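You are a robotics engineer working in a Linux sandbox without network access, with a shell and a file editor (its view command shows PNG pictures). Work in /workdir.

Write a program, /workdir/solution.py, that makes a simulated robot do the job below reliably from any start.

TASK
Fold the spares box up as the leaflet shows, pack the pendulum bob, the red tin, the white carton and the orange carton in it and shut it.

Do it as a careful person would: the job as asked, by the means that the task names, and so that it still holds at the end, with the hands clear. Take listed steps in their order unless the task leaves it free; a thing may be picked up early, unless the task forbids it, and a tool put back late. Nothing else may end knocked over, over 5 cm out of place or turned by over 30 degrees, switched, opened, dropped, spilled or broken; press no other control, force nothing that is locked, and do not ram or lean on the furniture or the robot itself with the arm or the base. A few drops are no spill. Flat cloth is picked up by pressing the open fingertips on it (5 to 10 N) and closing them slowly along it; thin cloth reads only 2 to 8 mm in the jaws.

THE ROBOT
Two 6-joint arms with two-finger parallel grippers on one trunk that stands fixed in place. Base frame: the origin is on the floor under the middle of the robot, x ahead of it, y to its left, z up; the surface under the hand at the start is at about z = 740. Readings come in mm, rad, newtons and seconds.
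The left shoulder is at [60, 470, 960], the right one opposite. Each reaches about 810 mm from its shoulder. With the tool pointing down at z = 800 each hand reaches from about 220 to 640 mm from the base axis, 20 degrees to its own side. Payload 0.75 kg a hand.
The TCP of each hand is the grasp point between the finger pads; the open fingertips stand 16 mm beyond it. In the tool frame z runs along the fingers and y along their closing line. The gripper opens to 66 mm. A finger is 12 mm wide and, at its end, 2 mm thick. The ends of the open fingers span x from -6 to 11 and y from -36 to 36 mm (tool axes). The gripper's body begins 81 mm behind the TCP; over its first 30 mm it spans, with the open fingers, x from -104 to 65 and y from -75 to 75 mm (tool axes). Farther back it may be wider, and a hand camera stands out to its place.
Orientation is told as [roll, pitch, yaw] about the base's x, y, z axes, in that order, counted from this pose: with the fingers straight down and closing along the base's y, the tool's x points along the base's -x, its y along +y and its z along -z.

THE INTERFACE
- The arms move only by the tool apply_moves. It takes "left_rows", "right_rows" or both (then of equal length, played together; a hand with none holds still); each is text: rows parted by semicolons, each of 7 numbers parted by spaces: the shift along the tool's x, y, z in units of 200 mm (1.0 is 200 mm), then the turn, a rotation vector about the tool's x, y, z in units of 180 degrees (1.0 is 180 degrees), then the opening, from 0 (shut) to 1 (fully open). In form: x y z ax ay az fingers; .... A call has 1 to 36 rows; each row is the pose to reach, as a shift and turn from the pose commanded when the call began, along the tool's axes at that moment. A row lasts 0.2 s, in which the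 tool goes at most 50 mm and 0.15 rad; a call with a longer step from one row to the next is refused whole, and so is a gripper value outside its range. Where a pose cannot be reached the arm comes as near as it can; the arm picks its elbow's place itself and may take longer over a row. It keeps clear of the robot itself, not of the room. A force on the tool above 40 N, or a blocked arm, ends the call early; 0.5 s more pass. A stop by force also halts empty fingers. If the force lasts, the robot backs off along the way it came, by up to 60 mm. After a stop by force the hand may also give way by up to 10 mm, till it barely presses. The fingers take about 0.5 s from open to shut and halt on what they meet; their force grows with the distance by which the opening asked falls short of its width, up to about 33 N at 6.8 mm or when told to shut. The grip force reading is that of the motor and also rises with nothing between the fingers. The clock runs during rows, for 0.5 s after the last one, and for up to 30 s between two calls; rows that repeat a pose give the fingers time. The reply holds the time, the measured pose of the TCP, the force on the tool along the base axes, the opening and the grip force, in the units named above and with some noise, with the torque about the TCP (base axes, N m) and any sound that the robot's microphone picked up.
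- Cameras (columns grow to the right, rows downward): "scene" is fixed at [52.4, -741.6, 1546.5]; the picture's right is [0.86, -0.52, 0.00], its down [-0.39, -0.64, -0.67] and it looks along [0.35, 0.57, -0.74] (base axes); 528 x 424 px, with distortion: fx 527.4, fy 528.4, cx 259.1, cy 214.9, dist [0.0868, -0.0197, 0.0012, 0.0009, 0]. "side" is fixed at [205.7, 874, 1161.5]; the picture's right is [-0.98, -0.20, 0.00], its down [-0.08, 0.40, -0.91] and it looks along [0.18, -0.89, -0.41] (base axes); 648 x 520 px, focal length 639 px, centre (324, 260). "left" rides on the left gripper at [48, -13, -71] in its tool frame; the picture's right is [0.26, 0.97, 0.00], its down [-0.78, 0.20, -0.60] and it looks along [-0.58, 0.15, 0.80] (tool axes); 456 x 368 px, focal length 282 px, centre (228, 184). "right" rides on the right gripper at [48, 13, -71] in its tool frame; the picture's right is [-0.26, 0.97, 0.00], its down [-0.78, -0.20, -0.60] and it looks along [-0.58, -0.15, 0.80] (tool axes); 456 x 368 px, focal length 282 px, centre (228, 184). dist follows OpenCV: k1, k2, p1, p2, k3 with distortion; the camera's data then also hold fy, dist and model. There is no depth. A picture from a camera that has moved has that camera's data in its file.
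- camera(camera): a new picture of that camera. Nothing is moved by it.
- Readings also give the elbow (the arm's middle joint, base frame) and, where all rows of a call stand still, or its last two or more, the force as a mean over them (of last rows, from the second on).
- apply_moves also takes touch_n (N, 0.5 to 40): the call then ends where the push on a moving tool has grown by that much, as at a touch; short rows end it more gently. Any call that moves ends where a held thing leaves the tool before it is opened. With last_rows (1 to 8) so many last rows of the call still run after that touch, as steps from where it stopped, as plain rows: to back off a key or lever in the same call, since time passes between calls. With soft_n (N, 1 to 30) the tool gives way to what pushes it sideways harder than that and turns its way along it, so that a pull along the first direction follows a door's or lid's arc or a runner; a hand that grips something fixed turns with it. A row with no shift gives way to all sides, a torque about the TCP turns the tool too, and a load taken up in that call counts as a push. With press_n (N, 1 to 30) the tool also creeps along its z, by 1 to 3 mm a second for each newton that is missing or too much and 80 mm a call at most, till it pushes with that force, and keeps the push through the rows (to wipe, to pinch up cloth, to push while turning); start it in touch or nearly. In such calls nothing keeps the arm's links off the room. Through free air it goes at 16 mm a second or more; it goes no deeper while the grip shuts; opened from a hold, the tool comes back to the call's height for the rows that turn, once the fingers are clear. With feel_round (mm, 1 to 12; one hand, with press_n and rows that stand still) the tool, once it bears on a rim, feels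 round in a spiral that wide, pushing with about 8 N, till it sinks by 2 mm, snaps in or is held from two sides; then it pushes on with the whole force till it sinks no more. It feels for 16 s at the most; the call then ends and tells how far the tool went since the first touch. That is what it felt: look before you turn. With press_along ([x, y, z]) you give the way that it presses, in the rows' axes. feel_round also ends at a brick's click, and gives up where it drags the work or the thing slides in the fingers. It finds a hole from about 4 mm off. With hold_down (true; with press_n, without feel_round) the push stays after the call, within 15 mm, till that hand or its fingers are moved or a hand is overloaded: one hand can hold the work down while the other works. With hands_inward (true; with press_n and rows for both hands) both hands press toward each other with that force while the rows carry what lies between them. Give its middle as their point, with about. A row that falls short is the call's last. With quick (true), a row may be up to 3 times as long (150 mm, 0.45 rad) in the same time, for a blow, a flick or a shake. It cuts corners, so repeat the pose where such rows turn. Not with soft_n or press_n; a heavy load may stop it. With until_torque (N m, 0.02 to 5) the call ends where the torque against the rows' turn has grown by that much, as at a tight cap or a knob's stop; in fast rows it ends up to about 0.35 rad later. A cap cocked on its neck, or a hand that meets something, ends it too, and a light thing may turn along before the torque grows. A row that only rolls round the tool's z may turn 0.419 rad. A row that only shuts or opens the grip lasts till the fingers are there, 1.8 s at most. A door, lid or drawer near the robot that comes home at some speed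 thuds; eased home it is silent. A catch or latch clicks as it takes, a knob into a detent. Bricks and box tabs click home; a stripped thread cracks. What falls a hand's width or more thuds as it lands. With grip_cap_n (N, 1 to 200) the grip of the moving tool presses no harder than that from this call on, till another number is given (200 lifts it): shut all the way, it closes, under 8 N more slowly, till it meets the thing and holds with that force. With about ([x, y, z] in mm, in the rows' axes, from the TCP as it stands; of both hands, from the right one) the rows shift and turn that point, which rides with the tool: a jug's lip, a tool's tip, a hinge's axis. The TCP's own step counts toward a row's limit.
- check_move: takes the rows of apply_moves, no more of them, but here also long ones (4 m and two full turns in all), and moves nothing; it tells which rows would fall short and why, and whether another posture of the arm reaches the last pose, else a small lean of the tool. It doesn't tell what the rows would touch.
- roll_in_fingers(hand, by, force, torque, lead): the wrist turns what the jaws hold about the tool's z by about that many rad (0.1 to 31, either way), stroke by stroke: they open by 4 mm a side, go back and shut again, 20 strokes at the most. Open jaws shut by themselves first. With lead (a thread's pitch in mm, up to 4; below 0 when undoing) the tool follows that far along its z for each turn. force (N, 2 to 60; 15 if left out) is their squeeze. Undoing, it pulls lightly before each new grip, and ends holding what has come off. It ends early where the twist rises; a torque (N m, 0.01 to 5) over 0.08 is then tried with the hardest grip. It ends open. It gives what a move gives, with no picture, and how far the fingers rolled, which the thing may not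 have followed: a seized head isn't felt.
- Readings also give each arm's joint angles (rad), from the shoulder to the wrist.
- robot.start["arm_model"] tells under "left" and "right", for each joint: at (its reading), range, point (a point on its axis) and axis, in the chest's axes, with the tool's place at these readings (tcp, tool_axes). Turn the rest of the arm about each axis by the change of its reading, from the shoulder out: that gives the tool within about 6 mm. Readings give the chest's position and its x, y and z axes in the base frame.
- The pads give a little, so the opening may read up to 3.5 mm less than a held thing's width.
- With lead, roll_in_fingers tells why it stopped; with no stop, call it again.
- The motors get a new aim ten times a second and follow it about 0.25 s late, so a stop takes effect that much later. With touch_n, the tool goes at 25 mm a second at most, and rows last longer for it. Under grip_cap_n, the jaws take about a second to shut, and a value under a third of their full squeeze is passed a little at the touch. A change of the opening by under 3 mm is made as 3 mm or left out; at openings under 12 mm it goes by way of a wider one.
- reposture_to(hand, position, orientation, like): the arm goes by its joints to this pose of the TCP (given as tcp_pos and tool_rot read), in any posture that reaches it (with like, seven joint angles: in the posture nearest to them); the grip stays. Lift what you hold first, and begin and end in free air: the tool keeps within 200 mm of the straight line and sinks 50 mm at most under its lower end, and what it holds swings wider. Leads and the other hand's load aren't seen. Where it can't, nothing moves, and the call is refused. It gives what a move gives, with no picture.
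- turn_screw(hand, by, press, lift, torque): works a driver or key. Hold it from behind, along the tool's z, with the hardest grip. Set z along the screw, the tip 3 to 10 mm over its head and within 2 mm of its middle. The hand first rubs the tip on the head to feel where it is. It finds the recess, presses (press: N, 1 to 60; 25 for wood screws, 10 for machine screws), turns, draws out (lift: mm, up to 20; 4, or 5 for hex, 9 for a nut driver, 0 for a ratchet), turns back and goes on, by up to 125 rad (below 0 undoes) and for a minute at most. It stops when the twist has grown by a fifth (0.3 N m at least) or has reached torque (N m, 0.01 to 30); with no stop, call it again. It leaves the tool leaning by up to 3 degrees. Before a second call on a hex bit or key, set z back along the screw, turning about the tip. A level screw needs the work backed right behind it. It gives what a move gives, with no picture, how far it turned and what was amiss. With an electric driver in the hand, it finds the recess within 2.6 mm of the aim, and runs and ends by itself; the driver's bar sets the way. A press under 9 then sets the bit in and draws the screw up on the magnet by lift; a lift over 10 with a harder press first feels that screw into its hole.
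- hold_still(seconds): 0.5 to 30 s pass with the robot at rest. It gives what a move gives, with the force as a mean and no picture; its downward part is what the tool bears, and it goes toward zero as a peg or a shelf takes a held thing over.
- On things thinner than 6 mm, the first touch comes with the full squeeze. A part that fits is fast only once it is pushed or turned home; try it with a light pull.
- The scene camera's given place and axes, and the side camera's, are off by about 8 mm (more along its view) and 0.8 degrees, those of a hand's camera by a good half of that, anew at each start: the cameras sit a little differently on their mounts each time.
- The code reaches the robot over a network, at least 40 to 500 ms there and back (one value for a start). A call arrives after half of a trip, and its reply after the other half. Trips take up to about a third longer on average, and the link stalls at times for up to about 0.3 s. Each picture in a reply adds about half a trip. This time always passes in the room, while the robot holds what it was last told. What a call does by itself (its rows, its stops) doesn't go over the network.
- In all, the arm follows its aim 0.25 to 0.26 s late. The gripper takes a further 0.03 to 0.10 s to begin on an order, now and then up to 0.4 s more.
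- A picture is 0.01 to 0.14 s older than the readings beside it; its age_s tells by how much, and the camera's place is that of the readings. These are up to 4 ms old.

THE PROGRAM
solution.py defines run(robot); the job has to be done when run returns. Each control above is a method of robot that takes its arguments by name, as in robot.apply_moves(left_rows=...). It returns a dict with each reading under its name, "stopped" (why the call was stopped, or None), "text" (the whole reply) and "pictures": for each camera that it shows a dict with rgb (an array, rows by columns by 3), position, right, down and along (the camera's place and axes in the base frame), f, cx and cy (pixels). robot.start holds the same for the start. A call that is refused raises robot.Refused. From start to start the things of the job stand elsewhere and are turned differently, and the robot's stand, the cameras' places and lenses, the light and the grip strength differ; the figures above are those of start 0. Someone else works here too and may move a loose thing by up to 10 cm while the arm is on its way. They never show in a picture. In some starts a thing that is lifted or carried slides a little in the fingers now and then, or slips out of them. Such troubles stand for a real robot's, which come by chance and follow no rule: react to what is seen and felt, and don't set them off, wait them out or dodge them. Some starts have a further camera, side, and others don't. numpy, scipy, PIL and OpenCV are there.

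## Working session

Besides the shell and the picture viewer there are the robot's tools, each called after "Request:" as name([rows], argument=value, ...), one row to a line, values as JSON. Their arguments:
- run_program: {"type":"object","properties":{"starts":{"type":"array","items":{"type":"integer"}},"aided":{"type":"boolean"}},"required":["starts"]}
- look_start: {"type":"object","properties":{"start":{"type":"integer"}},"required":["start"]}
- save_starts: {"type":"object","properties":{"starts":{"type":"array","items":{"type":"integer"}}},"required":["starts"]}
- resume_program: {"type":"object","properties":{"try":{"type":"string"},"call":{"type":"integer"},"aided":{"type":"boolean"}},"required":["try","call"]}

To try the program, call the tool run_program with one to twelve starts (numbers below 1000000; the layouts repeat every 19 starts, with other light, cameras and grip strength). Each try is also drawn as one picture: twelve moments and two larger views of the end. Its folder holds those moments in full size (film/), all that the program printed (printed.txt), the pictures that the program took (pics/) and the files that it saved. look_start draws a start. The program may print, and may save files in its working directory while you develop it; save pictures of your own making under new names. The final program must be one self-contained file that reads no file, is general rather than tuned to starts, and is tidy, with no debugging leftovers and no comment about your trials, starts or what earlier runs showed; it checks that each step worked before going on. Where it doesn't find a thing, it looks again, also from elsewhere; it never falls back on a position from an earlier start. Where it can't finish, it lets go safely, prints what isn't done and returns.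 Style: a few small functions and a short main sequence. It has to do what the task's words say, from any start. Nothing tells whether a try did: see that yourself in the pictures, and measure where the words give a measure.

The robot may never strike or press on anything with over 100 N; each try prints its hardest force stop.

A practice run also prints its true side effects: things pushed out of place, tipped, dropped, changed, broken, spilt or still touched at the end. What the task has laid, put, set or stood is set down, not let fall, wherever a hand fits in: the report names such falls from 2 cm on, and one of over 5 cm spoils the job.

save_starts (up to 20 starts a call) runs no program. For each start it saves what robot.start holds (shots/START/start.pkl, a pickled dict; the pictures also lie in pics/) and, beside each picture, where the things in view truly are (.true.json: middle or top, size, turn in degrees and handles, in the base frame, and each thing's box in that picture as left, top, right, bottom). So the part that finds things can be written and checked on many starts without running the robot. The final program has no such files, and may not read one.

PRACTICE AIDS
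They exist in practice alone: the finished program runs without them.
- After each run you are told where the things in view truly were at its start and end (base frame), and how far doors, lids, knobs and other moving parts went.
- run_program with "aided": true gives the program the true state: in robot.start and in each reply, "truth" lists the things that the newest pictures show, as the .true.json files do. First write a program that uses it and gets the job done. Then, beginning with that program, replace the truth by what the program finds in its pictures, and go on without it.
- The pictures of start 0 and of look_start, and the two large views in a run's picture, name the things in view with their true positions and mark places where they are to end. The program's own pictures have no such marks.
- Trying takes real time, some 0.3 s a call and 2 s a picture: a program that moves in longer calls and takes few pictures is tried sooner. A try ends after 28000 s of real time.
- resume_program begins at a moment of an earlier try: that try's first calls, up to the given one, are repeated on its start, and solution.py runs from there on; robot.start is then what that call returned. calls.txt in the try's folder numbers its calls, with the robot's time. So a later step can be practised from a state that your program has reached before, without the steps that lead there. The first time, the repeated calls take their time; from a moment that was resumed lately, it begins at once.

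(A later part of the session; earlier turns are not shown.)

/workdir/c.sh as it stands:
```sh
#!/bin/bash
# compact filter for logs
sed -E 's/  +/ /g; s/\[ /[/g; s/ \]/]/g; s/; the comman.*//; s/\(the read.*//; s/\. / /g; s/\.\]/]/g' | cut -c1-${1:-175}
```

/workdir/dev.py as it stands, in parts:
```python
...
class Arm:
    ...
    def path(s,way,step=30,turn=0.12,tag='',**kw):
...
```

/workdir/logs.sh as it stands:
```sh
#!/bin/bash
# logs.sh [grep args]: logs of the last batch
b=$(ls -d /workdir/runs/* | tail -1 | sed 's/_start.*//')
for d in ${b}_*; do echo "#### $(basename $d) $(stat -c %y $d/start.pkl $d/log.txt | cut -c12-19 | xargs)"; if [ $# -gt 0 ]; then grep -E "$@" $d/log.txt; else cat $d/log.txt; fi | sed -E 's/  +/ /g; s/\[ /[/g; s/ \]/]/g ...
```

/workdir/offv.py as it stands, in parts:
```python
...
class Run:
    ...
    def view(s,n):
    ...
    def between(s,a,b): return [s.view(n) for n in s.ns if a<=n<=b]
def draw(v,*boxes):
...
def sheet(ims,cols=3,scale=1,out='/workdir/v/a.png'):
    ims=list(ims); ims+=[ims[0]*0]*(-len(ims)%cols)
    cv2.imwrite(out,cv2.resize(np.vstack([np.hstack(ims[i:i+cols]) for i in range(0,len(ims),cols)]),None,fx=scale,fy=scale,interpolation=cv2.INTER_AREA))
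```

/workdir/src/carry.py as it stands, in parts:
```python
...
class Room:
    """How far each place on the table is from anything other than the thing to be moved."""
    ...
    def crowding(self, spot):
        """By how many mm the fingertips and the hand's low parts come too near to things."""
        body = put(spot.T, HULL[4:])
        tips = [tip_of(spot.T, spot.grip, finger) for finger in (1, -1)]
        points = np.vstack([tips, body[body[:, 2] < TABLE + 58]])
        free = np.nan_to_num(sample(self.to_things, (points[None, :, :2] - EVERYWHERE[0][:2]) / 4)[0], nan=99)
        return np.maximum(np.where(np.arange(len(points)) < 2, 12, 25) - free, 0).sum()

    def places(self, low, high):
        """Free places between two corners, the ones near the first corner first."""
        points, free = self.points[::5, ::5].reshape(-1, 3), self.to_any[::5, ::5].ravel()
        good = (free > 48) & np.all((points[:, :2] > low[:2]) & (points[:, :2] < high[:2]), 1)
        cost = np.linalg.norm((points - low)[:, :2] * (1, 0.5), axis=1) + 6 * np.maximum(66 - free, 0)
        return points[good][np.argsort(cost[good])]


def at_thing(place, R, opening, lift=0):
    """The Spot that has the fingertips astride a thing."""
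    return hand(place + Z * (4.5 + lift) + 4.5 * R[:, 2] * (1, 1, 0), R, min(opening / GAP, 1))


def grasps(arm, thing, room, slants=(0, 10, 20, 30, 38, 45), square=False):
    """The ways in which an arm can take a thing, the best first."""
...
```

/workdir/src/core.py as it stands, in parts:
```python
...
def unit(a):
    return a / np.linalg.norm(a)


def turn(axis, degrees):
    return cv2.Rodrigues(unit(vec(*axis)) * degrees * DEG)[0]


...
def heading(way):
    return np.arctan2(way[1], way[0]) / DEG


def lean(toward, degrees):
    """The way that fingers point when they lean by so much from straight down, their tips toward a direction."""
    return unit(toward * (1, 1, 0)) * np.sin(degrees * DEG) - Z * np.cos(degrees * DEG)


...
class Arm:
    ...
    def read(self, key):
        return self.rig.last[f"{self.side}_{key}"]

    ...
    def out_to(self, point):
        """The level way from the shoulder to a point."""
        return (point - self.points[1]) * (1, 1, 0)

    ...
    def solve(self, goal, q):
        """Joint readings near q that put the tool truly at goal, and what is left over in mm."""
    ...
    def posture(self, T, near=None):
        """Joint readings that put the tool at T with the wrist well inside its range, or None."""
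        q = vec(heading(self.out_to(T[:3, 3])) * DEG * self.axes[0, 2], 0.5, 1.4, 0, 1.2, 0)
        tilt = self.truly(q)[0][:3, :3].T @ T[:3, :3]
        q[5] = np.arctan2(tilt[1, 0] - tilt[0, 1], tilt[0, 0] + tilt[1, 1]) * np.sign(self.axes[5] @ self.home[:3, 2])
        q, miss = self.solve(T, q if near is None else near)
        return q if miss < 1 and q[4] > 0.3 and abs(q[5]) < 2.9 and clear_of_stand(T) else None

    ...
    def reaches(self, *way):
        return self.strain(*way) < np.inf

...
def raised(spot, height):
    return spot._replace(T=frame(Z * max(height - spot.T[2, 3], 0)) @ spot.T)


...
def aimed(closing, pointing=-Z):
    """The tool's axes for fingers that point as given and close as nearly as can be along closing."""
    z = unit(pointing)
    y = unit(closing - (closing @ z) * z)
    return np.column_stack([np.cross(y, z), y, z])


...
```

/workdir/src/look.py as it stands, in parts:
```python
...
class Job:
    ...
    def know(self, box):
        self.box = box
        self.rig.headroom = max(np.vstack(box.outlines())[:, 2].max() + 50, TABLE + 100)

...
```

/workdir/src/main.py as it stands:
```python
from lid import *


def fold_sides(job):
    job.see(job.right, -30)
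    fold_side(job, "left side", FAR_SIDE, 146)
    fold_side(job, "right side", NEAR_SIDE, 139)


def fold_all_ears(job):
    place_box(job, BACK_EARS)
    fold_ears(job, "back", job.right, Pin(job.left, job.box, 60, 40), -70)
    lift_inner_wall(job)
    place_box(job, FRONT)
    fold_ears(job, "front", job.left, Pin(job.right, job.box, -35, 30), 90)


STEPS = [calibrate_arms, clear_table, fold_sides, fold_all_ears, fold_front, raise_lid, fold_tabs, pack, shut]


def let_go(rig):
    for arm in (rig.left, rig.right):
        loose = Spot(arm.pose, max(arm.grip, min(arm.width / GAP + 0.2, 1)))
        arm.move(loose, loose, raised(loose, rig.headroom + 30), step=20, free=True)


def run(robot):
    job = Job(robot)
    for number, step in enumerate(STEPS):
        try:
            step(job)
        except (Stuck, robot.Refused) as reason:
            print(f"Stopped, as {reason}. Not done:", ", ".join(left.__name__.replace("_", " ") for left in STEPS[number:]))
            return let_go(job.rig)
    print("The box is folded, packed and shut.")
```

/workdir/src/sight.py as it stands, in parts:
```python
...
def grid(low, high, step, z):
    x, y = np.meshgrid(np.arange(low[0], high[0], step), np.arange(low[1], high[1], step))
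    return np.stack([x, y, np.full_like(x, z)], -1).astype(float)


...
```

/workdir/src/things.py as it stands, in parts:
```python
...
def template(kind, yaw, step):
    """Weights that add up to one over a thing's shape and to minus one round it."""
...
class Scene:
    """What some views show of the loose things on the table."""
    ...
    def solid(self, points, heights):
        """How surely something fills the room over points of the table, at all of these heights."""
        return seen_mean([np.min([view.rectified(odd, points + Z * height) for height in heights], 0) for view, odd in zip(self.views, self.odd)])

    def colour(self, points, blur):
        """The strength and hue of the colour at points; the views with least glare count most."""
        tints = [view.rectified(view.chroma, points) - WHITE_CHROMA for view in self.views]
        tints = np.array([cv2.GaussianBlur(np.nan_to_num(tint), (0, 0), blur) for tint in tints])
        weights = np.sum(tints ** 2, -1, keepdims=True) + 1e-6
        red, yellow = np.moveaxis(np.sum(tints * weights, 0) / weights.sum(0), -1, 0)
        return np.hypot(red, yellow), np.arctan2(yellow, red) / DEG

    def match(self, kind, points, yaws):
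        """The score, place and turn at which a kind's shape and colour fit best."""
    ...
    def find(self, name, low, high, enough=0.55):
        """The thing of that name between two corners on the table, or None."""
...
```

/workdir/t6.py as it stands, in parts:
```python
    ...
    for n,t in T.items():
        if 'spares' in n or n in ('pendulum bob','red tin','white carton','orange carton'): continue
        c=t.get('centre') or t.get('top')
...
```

```bash
cd /workdir && for s in 22 25; do echo "## $s"; sed -n '/fold_all_ears done/,$p' runs/096_start$s/log.txt | grep -v ' find ' | sed -E 's/ (RS|LS|RF|LF)[=~][-0-9]+(\([-+0-9]+\))?//g' | ./c.sh 130 | awk '/ (down|narrow|flat|trued|scoop) /{next} {print}' | head -34; done
```

```text
## 22
== fold_all_ears done at call 391, 846 s, real 595 s cpu 44
398 see [-0.7 -1.3 -0.1] n378 m0.6% box 367 -102 -1 | I~20
405 up [-3.7 75 83.9] [-8.8 42.7 100.5] [-7 13 1] g 35.0 0.8 box 368 -102 -1 | F=85 T=7 I=32
413 see [-2.1 -1.7 0] n433 m0.3% box 367 -102 -1 | F=40(+6) T=1 I=22(-10)
418 see [-1.7 -1.3 -0.2] n248 m0.4% box 367 -102 -1 | F=40(+6) T=1 I=22(-9)
427 clamp [-1.4 142 3.8] [-1.4 135.8 3.3] [6 12 8] g 4.6 33.0 box 366 -103 -1 | T=22 I=75
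429 bent [-1.6 138.4 7.9] [-1.5 133.8 4.1] [3 2 9] g 4.4 33.3 box 366 -104 -1 | T=54 I=79
436 see [-1.4 -1.2 0.1] n290 m0.1% box 365 -106 -2 | F=12 T=30(+15) I=46(-17)
442 see [-2 -0.9 0.4] n442 m0.1% box 365 -106 -2 | F=12(-3) T=30(+15) I~46(-14)
452 see [-1.8 -0.8 0.3] n495 m0.0% box 365 -106 -2 | F=12(-4) T=30(+16) I~46(-12)
462 see [-1.7 -0.7 0.3] n516 m0.1% box 365 -106 -2 | F=12(-5) T=30(+15) I~46(-11)
467 stood [6 88.1 34.2] [1.3 46.2 67.1] [-9 13 6] g 51.9 0.1 box 366 -106 -2 | F=89 T=31 I=48
469 roll [3.5 88.5 30.3] [0.9 45.8 48.9] [-4 9 6] g 45.1 0.7 box 366 -106 -2 | F=88 T=34 I=74
471 roll [3.6 90.5 31.1] [2.1 48.3 43.7] [-7 13 6] g 42.5 0.6 box 366 -106 -2 | F=87 T=38 I=78
473 roll [2.4 88.2 32.5] [1.7 49.6 39.1] [-10 16 5] g 37.6 1.2 box 366 -106 -2 | F=88 T=40 I=84
475 roll [2.4 89.5 28.9] [2.4 51.2 30.5] [-9 18 5] g 36.7 0.2 box 366 -106 -2 | F=88 T=44 I=90
!! 476 STOP row 2 (left hand): the held thing left the tool
478 roll [1.1 89.6 23.5] [1.4 57.2 23.4] [-4 8 5] g 30.8 1.0 box 366 -106 -2 | F=88 T=50 I=97
480 low [0 89.2 4.8] [0.1 52.6 4.9] [-8 13 4] g 35.0 1.1 box 366 -106 -2 | F=88 T=47 I=97
482 squeeze [-8.1 94.6 3.9] [-8.3 62.4 4.3] [12 -29 -10] g 30.6 29.2 box 359 -99 -2 | F=89 T=28 I=117
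484 release [-6.9 95.6 8] [-7.3 57 8] [0 -2 4] g 37.0 27.7 box 359 -99 -2 | F=86 T=26 I=106
491 see [-1.8 -1.6 0.4] n574 m0.1% box 359 -100 -2 | F=50(-3) T=25(+21) I=66(-29)
498 see [-1.8 0.4 0.5] n510 m0.1% box 359 -100 -2 | F=50 T=25(+18) I=66(-27)
503 stood [6 88.9 33.8] [1.2 47 66.4] [-8 12 5] g 51.7 0.3 box 359 -101 -2 | F=84 T=29 I=66
505 roll [4.6 91 29.5] [2.2 47.3 48] [-6 11 5] g 46.0 1.2 box 359 -101 -2 | F=82 T=33 I=80
507 roll [4.1 90.4 31.4] [2.5 47.1 43.2] [-6 11 4] g 43.3 1.5 box 359 -101 -2 | F=83 T=33 I=88
509 roll [1.6 90.8 27.1] [0.8 49.1 33.3] [-8 15 4] g 40.5 0.5 box 359 -101 -2 | F=85 T=39 I=93
511 roll [0.2 87.1 26.7] [0.2 53.6 26.6] [-11 17 4] g 31.9 0.1 box 359 -101 -2 | F=87 T=43 I=100
513 roll [1.3 86.8 22.6] [1.2 60.1 22.4] [7 -14 -1] g 25.1 0.3 box 360 -101 -2 | F=89 T=46 I=108
515 low [1.8 86.5 9.8] [1.8 56.7 9.9] [1 -2 4] g 28.2 0.8 box 360 -101 -2 | F=89 T=47 I=109
517 squeeze [-2.2 86.3 5.5] [-2.3 76.6 5.6] [13 -26 -4] g 8.1 32.3 box 357 -99 -1 | F=90 T=58 I=121
519 release [-2.5 95.6 13.1] [-2.7 55.9 13.1] [-6 7 2] g 38.1 0.8 box 357 -99 -1 | F=88 T=46 I=105
526 see [-1.9 -0.6 0.1] n582 m0.1% box 355 -97 0 | F=51 T=32(+10) I=70(-17)
535 see [-1.1 -0.1 0.1] n403 m0.1% box 366 -98 -1 | F~50 T~32(+11) I=70(-15)
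## 25
== fold_all_ears done at call 440, 1138 s, real 703 s cpu 47
447 see [0.2 -1.4 -0.7] n384 m0.4% box 372 -103 -2 | I~14
454 up [-0.9 74.7 85.1] [-5.8 42.7 101.4] [-9 13 3] g 34.6 0.6 box 373 -102 -2 | F=88 T=7 I=24
462 see [-0.2 -1.5 -0.6] n461 m0.1% box 372 -103 -2 | F=43 T=1 I=16(+5)
467 see [0.2 1.4 -1] n259 m0.2% box 372 -103 -2 | F=43 T=1 I=16(+3)
476 clamp [-0.5 141.2 8.8] [-0.5 134.4 8.1] [-2 -1 13] g 5.2 21.0 box 371 -103 -3 | T=30 I=66
478 bent [1.5 136.5 11.4] [1.5 131.4 7.1] [2 1 13] g 5.1 21.4 box 372 -102 -3 | T=60 I=72
485 see [-0.2 2.2 -0.6] n269 m0.1% box 370 -109 -3 | F=12 T=34(+28) I=41(-28)
491 see [-0.4 -0.7 -0.3] n455 m0.1% box 371 -108 -3 | F=12(-9) T=34(+30) I~41(-22)
501 see [-0.4 -0.3 -0.4] n468 m0.1% box 371 -108 -3 | F=12(-11) T=34(+30) I~41(-20)
506 stood [7.5 86.8 33.4] [2.8 44.9 66.5] [-8 10 6] g 51.9 0.6 box 372 -108 -3 | F=87 T=36 I=44
508 roll [5.5 90.4 27.6] [3 46.4 46.5] [-8 10 5] g 46.3 0.9 box 372 -108 -3 | F=86 T=45 I=66
510 roll [4.2 90 29.4] [3 46.6 39.5] [-8 13 5] g 43.0 0.3 box 372 -108 -3 | F=87 T=48 I=72
512 roll [3.4 87.6 32] [3.4 50 34.3] [-10 16 5] g 36.1 2.0 box 372 -108 -3 | F=87 T=48 I=81
!! 513 STOP row 2 (left hand): the held thing left the tool
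515 roll [-0.5 87.7 28.6] [-0.3 53 28.5] [4 -6 3] g 33.1 1.1 box 372 -108 -3 | F=88 T=51 I=88
!! 516 STOP row 2 (left hand): the held thing left the tool
518 roll [-0.4 87.6 24.3] [-0.3 59.1 24.3] [1 0 0] g 26.9 2.2 box 372 -107 -3 | F=88 T=54 I=96
520 roll [-0.4 87.2 20.3] [-0.4 63.2 20.4] [12 -20 -1] g 22.4 1.2 box 372 -107 -3 | F=89 T=56 I=103
522 low [-0 86.9 9.5] [0 58.3 9.8] [3 -5 4] g 27.0 1.2 box 372 -107 -3 | F=89 T=54 I=103
524 squeeze [-4.2 87.6 3.1] [-4.3 77.3 3.1] [15 -27 -4] g 8.7 11.6 box 370 -106 -2 | F=90 T=60 I=120
526 release [-4.1 97.5 10.8] [-4.2 57 10.7] [-13 17 3] g 38.9 0.6 box 370 -105 -2 | F=88 T=49 I=103
533 see [-0.1 -0.2 -0] n571 m0.0% box 369 -106 -2 | F=51 T=34(+4) I=69(-6)
540 see [-0.3 -0.5 -0.2] n564 m0.1% box 370 -105 -2 | F=51 T=34(+4) I=69(-8)
550 see [-0.2 -1.5 -0] n541 m0.1% box 371 -104 -2 | F=50 T=34(+5) I=69(-8)
555 stood [6.2 88.5 32.4] [1.3 46 65.2] [-8 12 5] g 52.3 0.2 box 371 -104 -2 | F=84 T=33 I=68
557 roll [4.8 92.5 26.3] [2.6 47.9 45.2] [-7 11 5] g 46.9 1.3 box 371 -104 -2 | F=82 T=34 I=82
559 roll [2.7 89.7 29.6] [1.6 49.6 37.5] [-9 14 4] g 39.3 0.3 box 371 -104 -2 | F=84 T=36 I=89
561 roll [1.2 88.9 30.3] [1.2 51.9 30.4] [-11 18 3] g 35.4 0.4 box 371 -104 -2 | F=86 T=42 I=95
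563 roll [2.2 87 25.7] [2.1 57.5 25.5] [3 -4 7] g 27.9 1.4 box 371 -104 -2 | F=89 T=47 I=100
565 roll [2.9 87.2 22.5] [2.9 62.5 22.4] [9 -13 -2] g 23.1 2.5 box 371 -104 -2 | F=89 T=49 I=107
567 low [-1.2 88.4 5.3] [-1.4 60.5 5] [-7 9 5] g 26.3 1.1 box 371 -104 -2 | F=89 T=49 I=110
569 squeeze [-2.9 87.5 3.2] [-3.1 77.2 3.2] [11 -19 -5] g 8.7 11.0 box 370 -103 -1 | F=90 T=60 I=120
571 release [-2.2 95.3 12.4] [-2.7 55.3 12.5] [-11 17 2] g 38.4 1.2 box 370 -102 -1 | F=88 T=46 I=102
```

```bash
cd /workdir && for s in 19 22 23 24 25; do echo "## $s"; sed -n '/fold_all_ears done/,$p' runs/096_start$s/log.txt | grep -v ' find ' | sed -E 's/ (RS|LS|RF|LF)[=~][-0-9]+(\([-+0-9]+\))?//g' | ./c.sh 130 | grep -m1 -B1 -A5 ' down '; done; echo; for s in 19 24; do echo "## $s"; sed -n '/pack done/,$p' runs/096_start$s/log.txt | sed -E 's/ (RB|LB|LW|RW)[=~][-0-9]+(\([-+0-9]+\))?//g' | ./c.sh 130 | grep -E 'see|steady|135|132|, 3\)|92\)|tuck|pressed' ; done
```

```text
## 19
398 see [-0.1 -0.2 -0.2] n249 m0.2% box 371 -105 -1 | F=44 T=1 I=14
401 down [0.8 174.3 34.1] [0.9 112.7 28.8] [1 1 4] g 60.2 0.0 box 371 -105 -1 | F=42 T=1 I=14
403 narrow [-0.8 152.6 27.9] [-0.6 122.6 25] [11 19 1] g 28.5 2.1 box 370 -103 -1 | F=31 T=11 I=29
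405 flat [-1.4 152.3 5] [-1.3 128.6 3.1] [-8 -13 12] g 22.1 2.1 box 369 -104 -1 | T=37 I=41
407 clamp [-0.6 142 4.7] [-0.5 133.5 4] [-2 -2 8] g 7.0 7.3 box 369 -105 -2 | T=45 I=44
409 bent [-0.2 138.7 9] [-0.1 132.8 4.1] [4 5 6] g 6.1 4.3 box 369 -106 -2 | T=80 I=43
416 see [0.3 -0.3 -0.4] n271 m0.1% box 369 -108 -2 | F=12 T=48(+15) I=22(-16)
## 22
418 see [-1.7 -1.3 -0.2] n248 m0.4% box 367 -102 -1 | F=40(+6) T=1 I=22(-9)
421 down [1.4 172.3 32.6] [1.2 110.8 27.8] [0 2 5] g 60.1 0.2 box 367 -102 -1 | F=40 T=1 I=22
423 narrow [-1.3 149.8 25] [-1.4 119.5 22.3] [11 20 1] g 28.8 1.1 box 366 -101 -1 | F=31 T=8 I=35
425 flat [-0.9 150.3 5] [-1.1 127.7 3.2] [-5 -11 14] g 21.1 4.8 box 366 -101 -1 | T=18 I=65
427 clamp [-1.4 142 3.8] [-1.4 135.8 3.3] [6 12 8] g 4.6 33.0 box 366 -103 -1 | T=22 I=75
429 bent [-1.6 138.4 7.9] [-1.5 133.8 4.1] [3 2 9] g 4.4 33.3 box 366 -104 -1 | T=54 I=79
436 see [-1.4 -1.2 0.1] n290 m0.1% box 365 -106 -2 | F=12 T=30(+15) I=46(-17)
## 23
383 see [-0.4 -0.6 -0.2] n246 m0.3% box 364 -99 -2 | F=43(+4) T=1 I=14(-6)
386 down [1.9 172 33.7] [1.9 110.7 28.7] [-4 -4 4] g 59.9 0.0 box 364 -99 -2 | F=43 T=1 I=14
388 narrow [1.4 149.7 28.7] [1.5 119.5 25.9] [12 21 1] g 28.7 1.6 box 363 -99 -2 | F=34 T=10 I=27
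390 flat [0.7 151.4 5.9] [0.6 127.9 4] [-10 -17 13] g 22.0 3.2 box 363 -99 -2 | T=41 I=38
392 clamp [1.7 138.8 5.2] [1.7 134 4.8] [5 11 10] g 3.2 33.1 box 363 -100 -2 | T=71 I=28
394 bent [1 135.8 6.1] [1 132.5 3.4] [6 8 4] g 2.7 33.1 box 363 -100 -2 | T=112 I=22
401 see [-0.1 1.3 -0.1] n365 m0.1% box 362 -102 -3 | F=13(+3) T=67(-10) I=14(+9)
## 24
406 see [-0.6 -0.2 -0.3] n271 m0.3% box 373 -104 -3 | F=45(+4) T=1 I=15(-5)
409 down [1.4 172.3 33.7] [1.4 110.9 28.4] [2 2 4] g 60.0 0.1 box 373 -104 -3 | F=43 T=1 I=15
411 narrow [1.2 150.1 27.3] [1.3 120.3 24.5] [10 21 2] g 28.3 1.3 box 372 -101 -3 | F=34 T=11 I=29
413 flat [0.9 151.3 5] [0.8 127.4 3] [6 10 16] g 22.3 4.3 box 372 -101 -3 | T=43 I=39
415 clamp [0.7 139.6 3.6] [0.7 135.1 3.2] [6 10 11] g 2.9 33.5 box 372 -103 -3 | T=82 I=20
417 bent [1.4 137 6.6] [1.4 133.5 3.7] [4 4 9] g 2.9 33.4 box 371 -103 -3 | T=108 I=26
424 see [-0.6 0.9 -0.6] n295 m0.1% box 371 -109 -3 | F=13 T=65 I=15
## 25
467 see [0.2 1.4 -1] n259 m0.2% box 372 -103 -2 | F=43 T=1 I=16(+3)
470 down [0.5 174.1 30.7] [0.3 112.8 25.6] [4 3 5] g 59.9 0.0 box 372 -103 -2 | F=33 T=1 I=16
472 narrow [-2 151.3 25.1] [-1.9 120.3 22.3] [11 22 2] g 29.5 1.4 box 370 -106 -2 | F=22 T=12 I=35
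474 flat [-1.2 150.8 9.3] [-1.3 125.9 7.3] [-10 -18 20] g 23.4 5.7 box 370 -104 -3 | T=25 I=51
476 clamp [-0.5 141.2 8.8] [-0.5 134.4 8.1] [-2 -1 13] g 5.2 21.0 box 371 -103 -3 | T=30 I=66
478 bent [1.5 136.5 11.4] [1.5 131.4 7.1] [2 1 13] g 5.1 21.4 box 372 -102 -3 | T=60 I=72
485 see [-0.2 2.2 -0.6] n269 m0.1% box 370 -109 -3 | F=12 T=34(+28) I=41(-28)

## 19
663 see [-0.8 -0.8 -0.1] n549 m0.0% box 367 45 1 | B=20 LID=10 FL=76
667 steady [3.9 88.2 44] [1.6 78.2 53.2] [-5 6 12] g 12.2 3.9 box 367 43 1 | B~20 LID~10 FL~76
671 push (40, 20, 132) [8.6 -197 139.9] [-13.2 -197 140.2] [0 -2 -8] g 20.2 0.1 box 367 43 1 | B~20 LID=38 FL=76
679 push (75, 28, 3) [5.8 -105.3 49.9] [-16 -105.5 50.1] [-6 -9 5] g 20.2 0.1 box 367 43 1 | B=78 LID=18 FL~76
681 push (90, 25, 3) [4.7 -94.4 46.6] [-16.7 -94.5 47] [0 -4 -6] g 19.8 0.1 box 367 43 1 | B=90 LID=17 FL~76
693 push (90, 62, 92) [7 -12.2 91.4] [-14.8 -12.3 91.5] [-1 -1 5] g 20.2 0.5 box 367 43 1 | B=90 LID=63 FL=76
698 tuck [0.9 68.3 89.8] [1 67 90.8] [-5 8 4] g 0.0 24.3 box 364 48 2 | B=90 LID=66 FL=119
700 tucked [-2.5 73.7 55] [-2.5 72.4 55.9] [1 2 5] g 0.0 24.3 box 365 48 2 | B=87 LID=83 FL=114
703 pressed [8.7 4 51.7] [-13.1 3.9 51.7] [-5 -8 6] g 20.2 0.3 box 365 48 2 | B=88 LID=95 FL=85
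710 see [-1.1 -0.7 -0.4] n480 m0.1% box 365 48 2 | B=88 LID=94 FL~85(-8)
## 24
670 see [0.2 -0.2 0] n453 m0.0% box 374 49 0 | B=19 LID=14 FL=76
674 steady [6.7 89.8 46.1] [4.5 80 55] [-6 7 16] g 11.8 3.6 box 375 46 -1 | B~19 LID~14 FL~76
678 push (40, 20, 132) [9.1 -197.9 139.6] [-12.4 -197.8 139.9] [-1 -1 -9] g 19.9 0.1 box 376 45 -1 | B~19 LID=40 FL=76
686 push (75, 28, 3) [7.7 -106.9 49.2] [-13.8 -106.8 49.4] [-7 -9 5] g 19.9 0.1 box 376 45 -1 | B=78 LID=22 FL~76
688 push (90, 25, 3) [5.9 -95.8 46.9] [-15.3 -95.8 47.3] [-2 -7 -5] g 19.6 0.2 box 376 45 -1 | B=90 LID=21 FL~76
700 push (90, 62, 92) [11.2 -13.8 89.9] [-10.3 -13.8 90] [4 4 4] g 19.9 0.0 box 376 45 0 | B=90 LID=65 FL=76
704 tuck [-1 65.6 89.9] [-1 64.3 90.9] [-8 7 4] g 0.0 26.0 box 376 44 -1 | B=86 LID=77 FL=88
706 tucked [2.7 75.7 55.3] [2.8 74.4 56.2] [1 4 6] g 0.0 25.5 box 379 47 0 | B=91 LID=75 FL=97
709 pressed [10.3 -0.8 51.5] [-11.2 -0.8 51.6] [4 4 13] g 19.9 0.0 box 379 47 0 | B=90 LID=92 FL=88
716 see [0.2 -0.8 -0.3] n407 m0.3% box 379 47 0 | B=87 LID=92 FL~88(-10)
```

```bash
cd /workdir && ls runs/096_start22/pics | grep -E '^4[12][0-9]_' | xargs; ls runs/096_start24/pics | grep -E '^4[01][0-9]_' | xargs; cat mont.py | head -20
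```

```text
411_right.json 411_right.png 415_left.json 415_left.png 418_left.json 418_left.png 425_left.json 425_left.png 427_left.json 427_left.png
400_right.json 400_right.png 405_left.json 405_left.png 407_left.json 407_left.png 415_left.json 415_left.png 417_left.json 417_left.png
import sys,cv2,numpy as np
def mont(files,out,cols=3,scale=1.0,rot=False):
    ims=[]
    for f in files:
        im=cv2.imread(f)
        if rot and ('left' in f.split('/')[-1] or 'right' in f.split('/')[-1]): im=im[::-1,::-1].copy()
        ims.append((im,f))
    h,w=ims[0][0].shape[:2]; w=int(w*scale); h=int(h*scale)
    out_=[]
    for im,f in ims:
        im=cv2.resize(im,(w,h),interpolation=cv2.INTER_CUBIC if scale>=1 else cv2.INTER_AREA)
        cv2.putText(im,f.split('/')[-1][:-4],(4,14),0,0.5,(0,255,255),1); out_.append(im)
    while len(out_)%cols: out_.append(np.zeros_like(out_[0]))
    cv2.imwrite(out,np.vstack([np.hstack(out_[i:i+cols]) for i in range(0,len(out_),cols)]))
if __name__=='__main__':
    mont(sys.argv[4:],sys.argv[1],int(sys.argv[2]),float(sys.argv[3].rstrip('r')),sys.argv[3].endswith('r'))
```

```bash
cd /workdir && for s in 22 24; do ls runs/096_start$s/pics/*png | sed 's/.*\///; s/.png//' | awk -F_ '$1>420 && $1<470' | xargs; done; sed -n '420,432p' runs/096_start22/calls.txt | cut -c1-90
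```

```text
425_left 427_left 435_left 437_left 444_left 446_left 450_left 454_left 460_left 462_left 465_right 467_right
425_left 427_left 434_left 436_left 440_left 444_left 450_left 452_left 455_right 457_right 460_right 462_right 464_right 467_right 469_right
420 916.1 s apply_moves
421 916.2 s camera
422 918.3 s apply_moves
423 918.4 s camera
424 921.1 s apply_moves
425 921.2 s camera
426 923.9 s apply_moves
427 924.0 s camera
428 927.5 s apply_moves
429 927.6 s camera
430 948.2 s hold_still
431 951.1 s apply_moves
432 952.3 s apply_moves
```

```bash
cd /workdir && A=$(ls runs/096_start22/pics/*_right.png | awk -F'/' '{split($NF,a,"_"); if (a[1]>467 && a[1]<490) print}' | head -4); B=$(ls runs/096_start24/pics/*_right.png | awk -F'/' '{split($NF,a,"_"); if (a[1]>457 && a[1]<490) print}' | head -4); python3 mont.py v/a.png 4 0.85r $A $B
```

```text
(no output)
```

View /workdir/v/a.png

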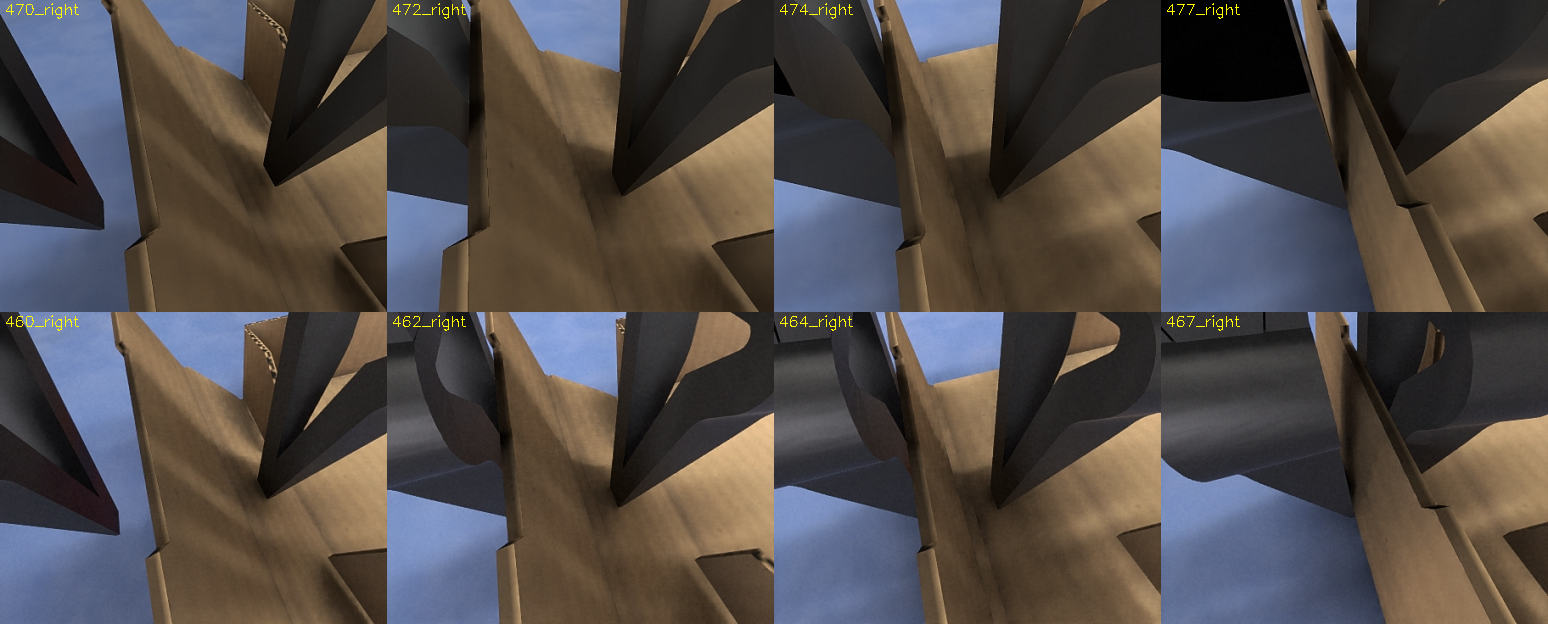

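```bash
cd /workdir
sed -n '/^82 aside/,$p' runs/096_start21/log.txt | ./c.sh | head -8; grep -E 'find' runs/096_start27/log.txt | ./c.sh | head -14; cat > t7.py <<'E'
from offv import *
R=Run('096_start27')
vs=R.between(77,120); print([v.n for v in vs])
sheet([draw(v) for v in vs[:6]],3,0.8)
E
python3 t7.py
```

```text
82 aside red tin left [411 104] -> [410 470] lean 0 w52 cost 0
101 find pendulum bob [313 449] 0.71 [3.5 -2] dyaw -4
101 find red tin [414 473] 0.78 [7.5 0.6] dyaw -26
101 find white carton [367 370] 0.86 [4.3 -0.3] dyaw -1
119 find pendulum bob [310 448] 0.59 [0.5 -3] dyaw -39
119 find red tin [414 473] 0.74 [7.5 0.6] dyaw -26
119 find white carton [367 369] 0.86 [4.3 -1.3] dyaw -1
137 find red tin [414 474] 0.78 [7.5 1.6] dyaw -26
53 find red tin [529 108] 0.56 [0.9 3.4] dyaw 15
53 find white carton [473 318] 0.52 [1.1 -0.8] dyaw 0
59 find white carton [473 325] 0.52 [1.1 6.2] dyaw 6
66 find white carton [464 315] 0.50 [-7.9 -3.8] dyaw 18
72 find white carton [637 468] 0.65 [165.1 149.2] dyaw -84
95 find pendulum bob [328 270] 0.58 [-4.6 -1.5] dyaw -3
95 find red tin [529 107] 0.59 [0.9 2.4] dyaw 15
95 find white carton [472 318] 0.53 [0.1 -0.8] dyaw 0
101 find white carton [678 -170] 0.48 [206.1 -488.8] dyaw 11
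108 find white carton [465 313] 0.50 [-6.9 -5.8] dyaw 19
114 find white carton [636 473] 0.64 [164.1 154.2] dyaw -56
118 find white carton [719 551] 0.65 [247.1 232.2] dyaw -63
[84, 86, 88, 90, 93, 95, 97, 99, 101, 104, 106, 108, 110, 112, 114, 116, 118]
```

View /workdir/v/a.png

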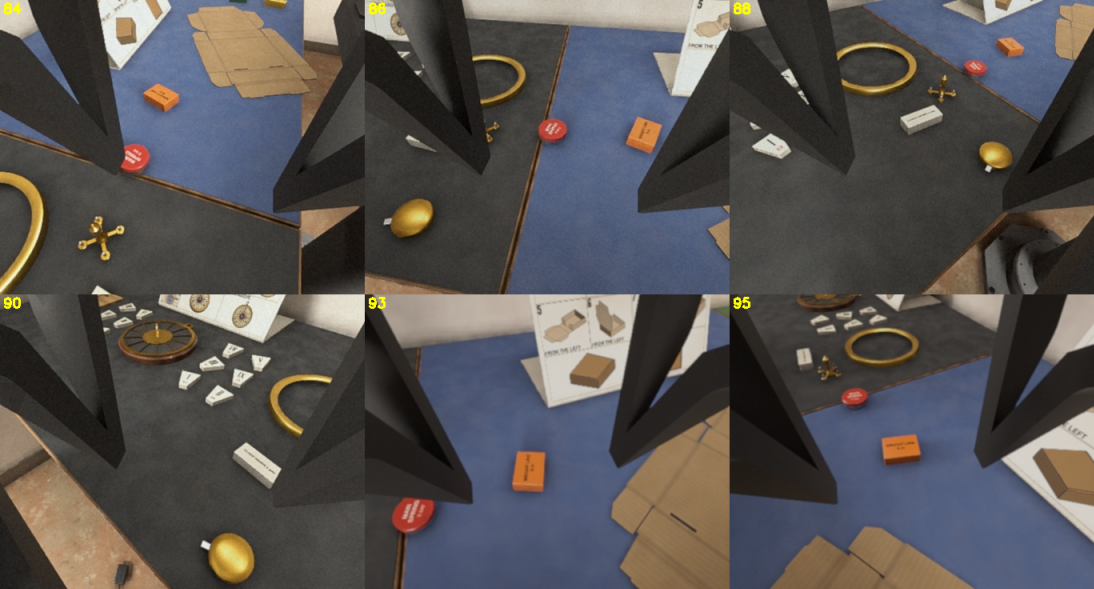

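```bash
cd /workdir && cat > t7.py <<'E'
from offv import *
R=Run('096_start27')
vs=R.between(84,95); sc=Scene(vs,vs[0].box)
for v in vs[:5]:
    dark=(v.rgb.max(2)>40)&(v.rgb.max(2)<85)&(abs(v.warmth)<0.25)
    print(v.n,v.d['gains'].round(2)*100,np.nanmedian(v.chroma[dark],0)*100,np.nanpercentile(v.warmth[dark],[10,50,90])*100)
ims=[cv2.cvtColor(np.uint8(np.nan_to_num(o,nan=0.3)*255)[::-1,::-1],cv2.COLOR_GRAY2BGR) for o in sc.odd]
S=np.uint8(np.nan_to_num(sc.solid(grid(*EVERYWHERE,2,TABLE),(19,)),nan=0.3)*255).T[::-1,::-1]
sheet(ims[:5]+[cv2.resize(cv2.cvtColor(S,cv2.COLOR_GRAY2BGR),(456,368))],3,0.8)
E
python3 t7.py
```

```text
84 [ 88.  90. 100.] [ 0.8 -5.2] [-6.8 -4.5 -1.6]
86 [ 88.  90. 100.] [ 0.9 -4.9] [-6.6 -4.1 -1. ]
88 [ 88.  90. 100.] [ 0.5 -5.4] [-7.7 -5.  -1.6]
90 [ 88.  90. 100.] [ 0.9 -4.9] [-6.8 -4.2  1.4]
93 [ 89.  92. 100.] [ 1.2 -4.1] [-4.7 -3.   0.1]
```

View /workdir/v/a.png

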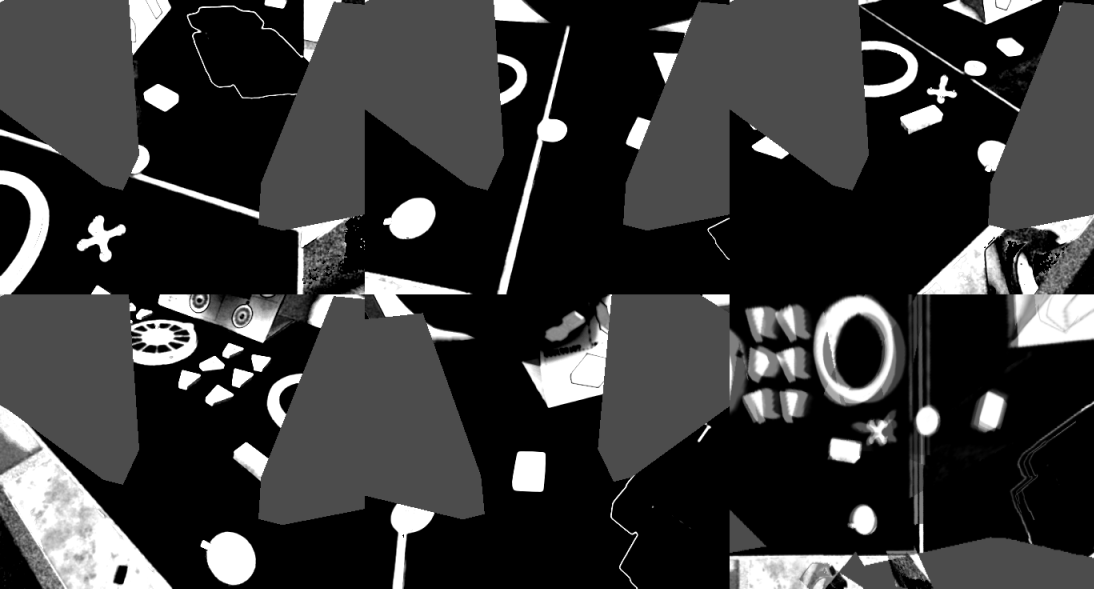

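```bash
cd /workdir && cat > t8.py <<'E'
from offv import *
import glob
for d in sorted(glob.glob('runs/09[16]_start*')):
    R=Run(d[5:]); L=open(d+'/log.txt').read(); m=re.findall(r'(?m)^(\d+) cal ',L)
    if not m: continue
    n0=int(m[-1]); vs=[R.view(n) for n in R.ns if n>n0][:6]
    sc=Scene(vs,vs[0].box); T=vs[-1].d['T']; G=vs[-1].d['G']; out=[]
    pts=grid(*EVERYWHERE,3,TABLE)
    for name,hs in (('white carton',(19,)),('white carton',(3,19)),('white carton',(10,19)),('red tin',(3,19)),('pendulum bob',(9,)),('pendulum bob',(5,12)),('orange carton',(3,20))):
        k=KINDS[name]._replace(heights=hs); c=put(G,(*T[name]['centre'][:2],740))
        solid=np.nan_to_num(sc.solid(pts,hs),nan=0.3); st,hue=sc.colour(pts+Z*hs[-1],7/3)
        col=st<0.2 if k.hues is None else (st>0.15)&(k.hues[0]<hue)&(hue<k.hues[1])
        S=np.max([cv2.filter2D(solid,-1,template(k,y,3))*col for y in (range(0,180,10) if k.length>k.width else (0,))],0)
        near=np.linalg.norm((pts-c)[...,:2],axis=2)<35
        out.append('%.2f/%.2f'%(S[near].max(),S[~near].max()))
    print(d[5:],*out)
E
python3 t8.py; cat > t9.py <<'E'
from offv import *
R=Run('096_start21'); job=R.job
vs=[R.view(n) for n in R.ns if n>88][:9]; print([v.n for v in vs]); job.know(vs[0].box)
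vs=R.between(90,101); sc=Scene(vs,job.box); th=sc.find('orange carton',*EVERYWHERE); print(th)
room=Room(sc,job.box,th)
for arm in job.left,job.right:
    for g in list(grasps(arm,th,room))[:3]: print(arm.side,g.width,round(g.cost),np.arccos(-g.R[2,2])/DEG,heading(g.R[:,2]))
c=Scene(R.between(103,106),job.box); print([v.n for v in c.views],c.find(th.name,th.place-130,th.place+130,0.1))
print(room.places(*MIDDLE)[:5],len(room.places(*MIDDLE)))
E
python3 t9.py
```

```text
091_start1 0.77/0.47 0.74/0.43 0.77/0.44 0.72/0.03 0.79/0.36 0.83/0.32 0.83/0.45
091_start10 0.69/0.55 0.64/0.39 0.67/0.46 0.64/0.19 0.61/0.37 0.66/0.35 0.74/0.54
091_start14 0.77/0.47 0.74/0.43 0.77/0.44 0.72/0.03 0.79/0.36 0.83/0.32 0.83/0.45
091_start5 0.77/0.46 0.77/0.44 0.78/0.53 0.72/0.18 0.66/0.38 0.82/0.31 0.81/0.48
096_start19 0.80/0.46 0.78/0.39 0.82/0.45 0.71/0.04 0.59/0.38 0.58/0.33 0.83/0.29
096_start21 0.83/0.50 0.72/0.40 0.80/0.46 0.59/0.09 0.81/0.37 0.83/0.32 0.78/0.27
096_start22 0.80/0.39 0.70/0.40 0.80/0.39 0.79/0.10 0.71/0.39 0.82/0.32 0.76/0.54
096_start23 0.70/0.43 0.65/0.34 0.67/0.40 0.82/0.02 0.77/0.38 0.80/0.31 0.67/0.29
096_start24 0.78/0.44 0.77/0.41 0.80/0.48 0.73/0.10 0.64/0.39 0.72/0.31 0.78/0.39
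096_start25 0.78/0.57 0.76/0.44 0.81/0.52 0.66/0.05 0.59/0.38 0.66/0.31 0.68/0.28
096_start27 0.51/0.45 0.65/0.38 0.59/0.44 0.56/0.08 0.75/0.36 0.83/0.37 0.73/0.39
096_start28 0.75/0.37 0.78/0.42 0.80/0.37 0.75/0.05 0.60/0.42 0.72/0.38 0.70/0.41
[90, 92, 94, 96, 99, 101, 104, 106, 108]
Thing(name='orange carton', place=array([660., 171., 740.]), yaw=75)
left 60 75 29.99999999999999 -14.999999999999998
left 60 86 29.99999999999999 -14.999999999999998
left 60 105 37.99999999999999 -14.999999999999998
[104, 106] Thing(name='orange carton', place=array([659., 169., 740.]), yaw=75)
[[350.  70. 740.]
 [350.  90. 740.]
 [330. 110. 740.]
 [330. 130. 740.]
 [350. 110. 740.]] 95
```

```bash
cd /workdir && cat >> t9.py <<'E'
arm=job.left; thing=c.find(th.name,th.place-130,th.place+130)
print(thing, c.match(KINDS[th.name],grid(th.place-56,th.place+56,1,TABLE),range(67,84))[0])
for g in list(grasps(arm,thing,room))[:2]:
    for place in room.places(*MIDDLE)[:40:8]:
        yaw = heading(arm.out_to(place) @ turn(Z, heading(arm.out_to(thing.place))))
        down = at_thing(place, turn(Z, yaw) @ g.R, g.width + 9)
        print(place,round(yaw),room.crowding(down),arm.reaches(down),arm.reaches(raised(down, TABLE + 100)))
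E
python3 t9.py | tail -11; grep 'orange' runs/096_start21/log.txt | head -3
```

```text
Thing(name='orange carton', place=array([659., 169., 740.]), yaw=75) 0.9013128280639648
[350.  70. 740.] -27 24.0 False True
[350. 130. 740.] -23 0.0 False False
[350. 170. 740.] -19 12.744791030883789 False False
[330.  50. 740.] -31 30.354263305664062 False True
[410. 110. 740.] -19 0.0 False True
[350.  70. 740.] -27 1.625 False True
[350. 130. 740.] -23 38.58203125 False False
[350. 170. 740.] -19 50.0 False False
[330.  50. 740.] -31 17.0 False True
[410. 110. 740.] -19 0.0 False True
160 find orange carton [659. 168.] 0.89 [-0.1 -3.8] dyaw 0
268 find orange carton [659. 168.] 0.88 [-0.1 -3.8] dyaw 0
304 find orange carton [658. 168.] 0.88 [-1.1 -3.8] dyaw -1
```

```bash
cd /workdir && cat > t10.py <<'E'
from offv import *
R=Run('096_start28'); job=R.job; v=R.between(140,160)[-1]; R.between(130,139)
arm=job.right; S=arm.points[1]*(1,1,0); d=unit(vec(705,-34,0)-S); print(S,np.linalg.norm(vec(705,-34,0)-S),arm.limits[:,0],arm.limits[:,1])
for sl in (0,20,30,38,45,52,60,66,72):
  o=[]
  for flip in (1,-1):
    Rr=aimed(flip*np.cross(Z,d),lean(d,sl)); best=None;q=None
    for r in range(540,860,4):
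        sp=at_thing(S+d*r+Z*TABLE,Rr,66)
        q0=arm.posture(sp.T)
        q1,miss=arm.solve(sp.T,q if q is not None else (q0 if q0 is not None else arm.q))
        if miss<1: q=q1; best=(r,q0 is not None,q.round(2).tolist(),round(put(sp.T,HULL[4:])[:,2].min()-TABLE))
    o.append(best)
  print(sl,*o)
E
python3 t10.py; ./logs.sh 'bob' | sed -n '/start28/,$p' | ./c.sh; python3 - <<'E'
import sys; sys.path.insert(0,'/workdir')
from offv import *
R=Run('096_start28'); vs=R.between(135,156); print([v.n for v in vs])
sheet([draw(v) for v in vs if v.arm.side=='right'][:6],3,0.7)
E
```

```text
[  60.2 -470.1    0. ] 778.4280634715066 [-3.1 -1.8  0.  -3.1 -1.8 -3.1] [3.1 1.2 3.1 3.1 2.2 3.1]
0 (588, True, [0.58, 1.15, 0.64, 0.06, 1.33, -0.04], 86) None
20 (660, True, [0.58, 1.17, 0.64, 0.07, 0.96, -0.04], 59) None
30 (688, True, [0.58, 1.16, 0.71, 0.07, 0.73, -0.04], 43) None
38 (708, True, [0.58, 1.17, 0.76, 0.07, 0.54, -0.04], 30) (560, False, [0.58, 0.71, 1.76, -0.43, -0.01, -2.68], 22)
45 (720, True, [0.58, 1.17, 0.82, 0.07, 0.35, -0.04], 18) (632, False, [0.58, 0.87, 1.48, -1.18, -0.02, -1.94], 4)
52 (728, False, [0.58, 1.17, 0.89, 0.08, 0.16, -0.05], 5) (708, False, [0.58, 1.09, 1.08, -3.01, -0.07, -0.1], -14)
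60 (732, False, [0.58, 1.18, 0.97, 0.02, -0.07, 0.0], -9) None
66 (728, False, [0.58, 1.18, 1.05, 0.05, -0.26, -0.03], -19) None
72 (716, False, [0.58, 1.17, 1.16, 0.06, -0.46, -0.03], -30) None
#### 096_start28 03:33:35 03:37:41
87 find pendulum bob [613 -44] 0.62 [2.9 -1.7] dyaw -4
111 find pendulum bob [613 -43] 0.65 [2.9 -0.7] dyaw 1
135 find pendulum bob [614 -43] 0.66 [3.9 -0.7] dyaw 1
139 aside pendulum bob right [612 -44] -> [510 50] lean 45 w55 cost 97
156 find pendulum bob [710 -40] 0.59 [4.9 -1.4] dyaw 11
STUCK in clear_table 156 the pendulum bob is out of reach
[135, 137, 139, 145, 147, 149, 151, 154, 156]
```

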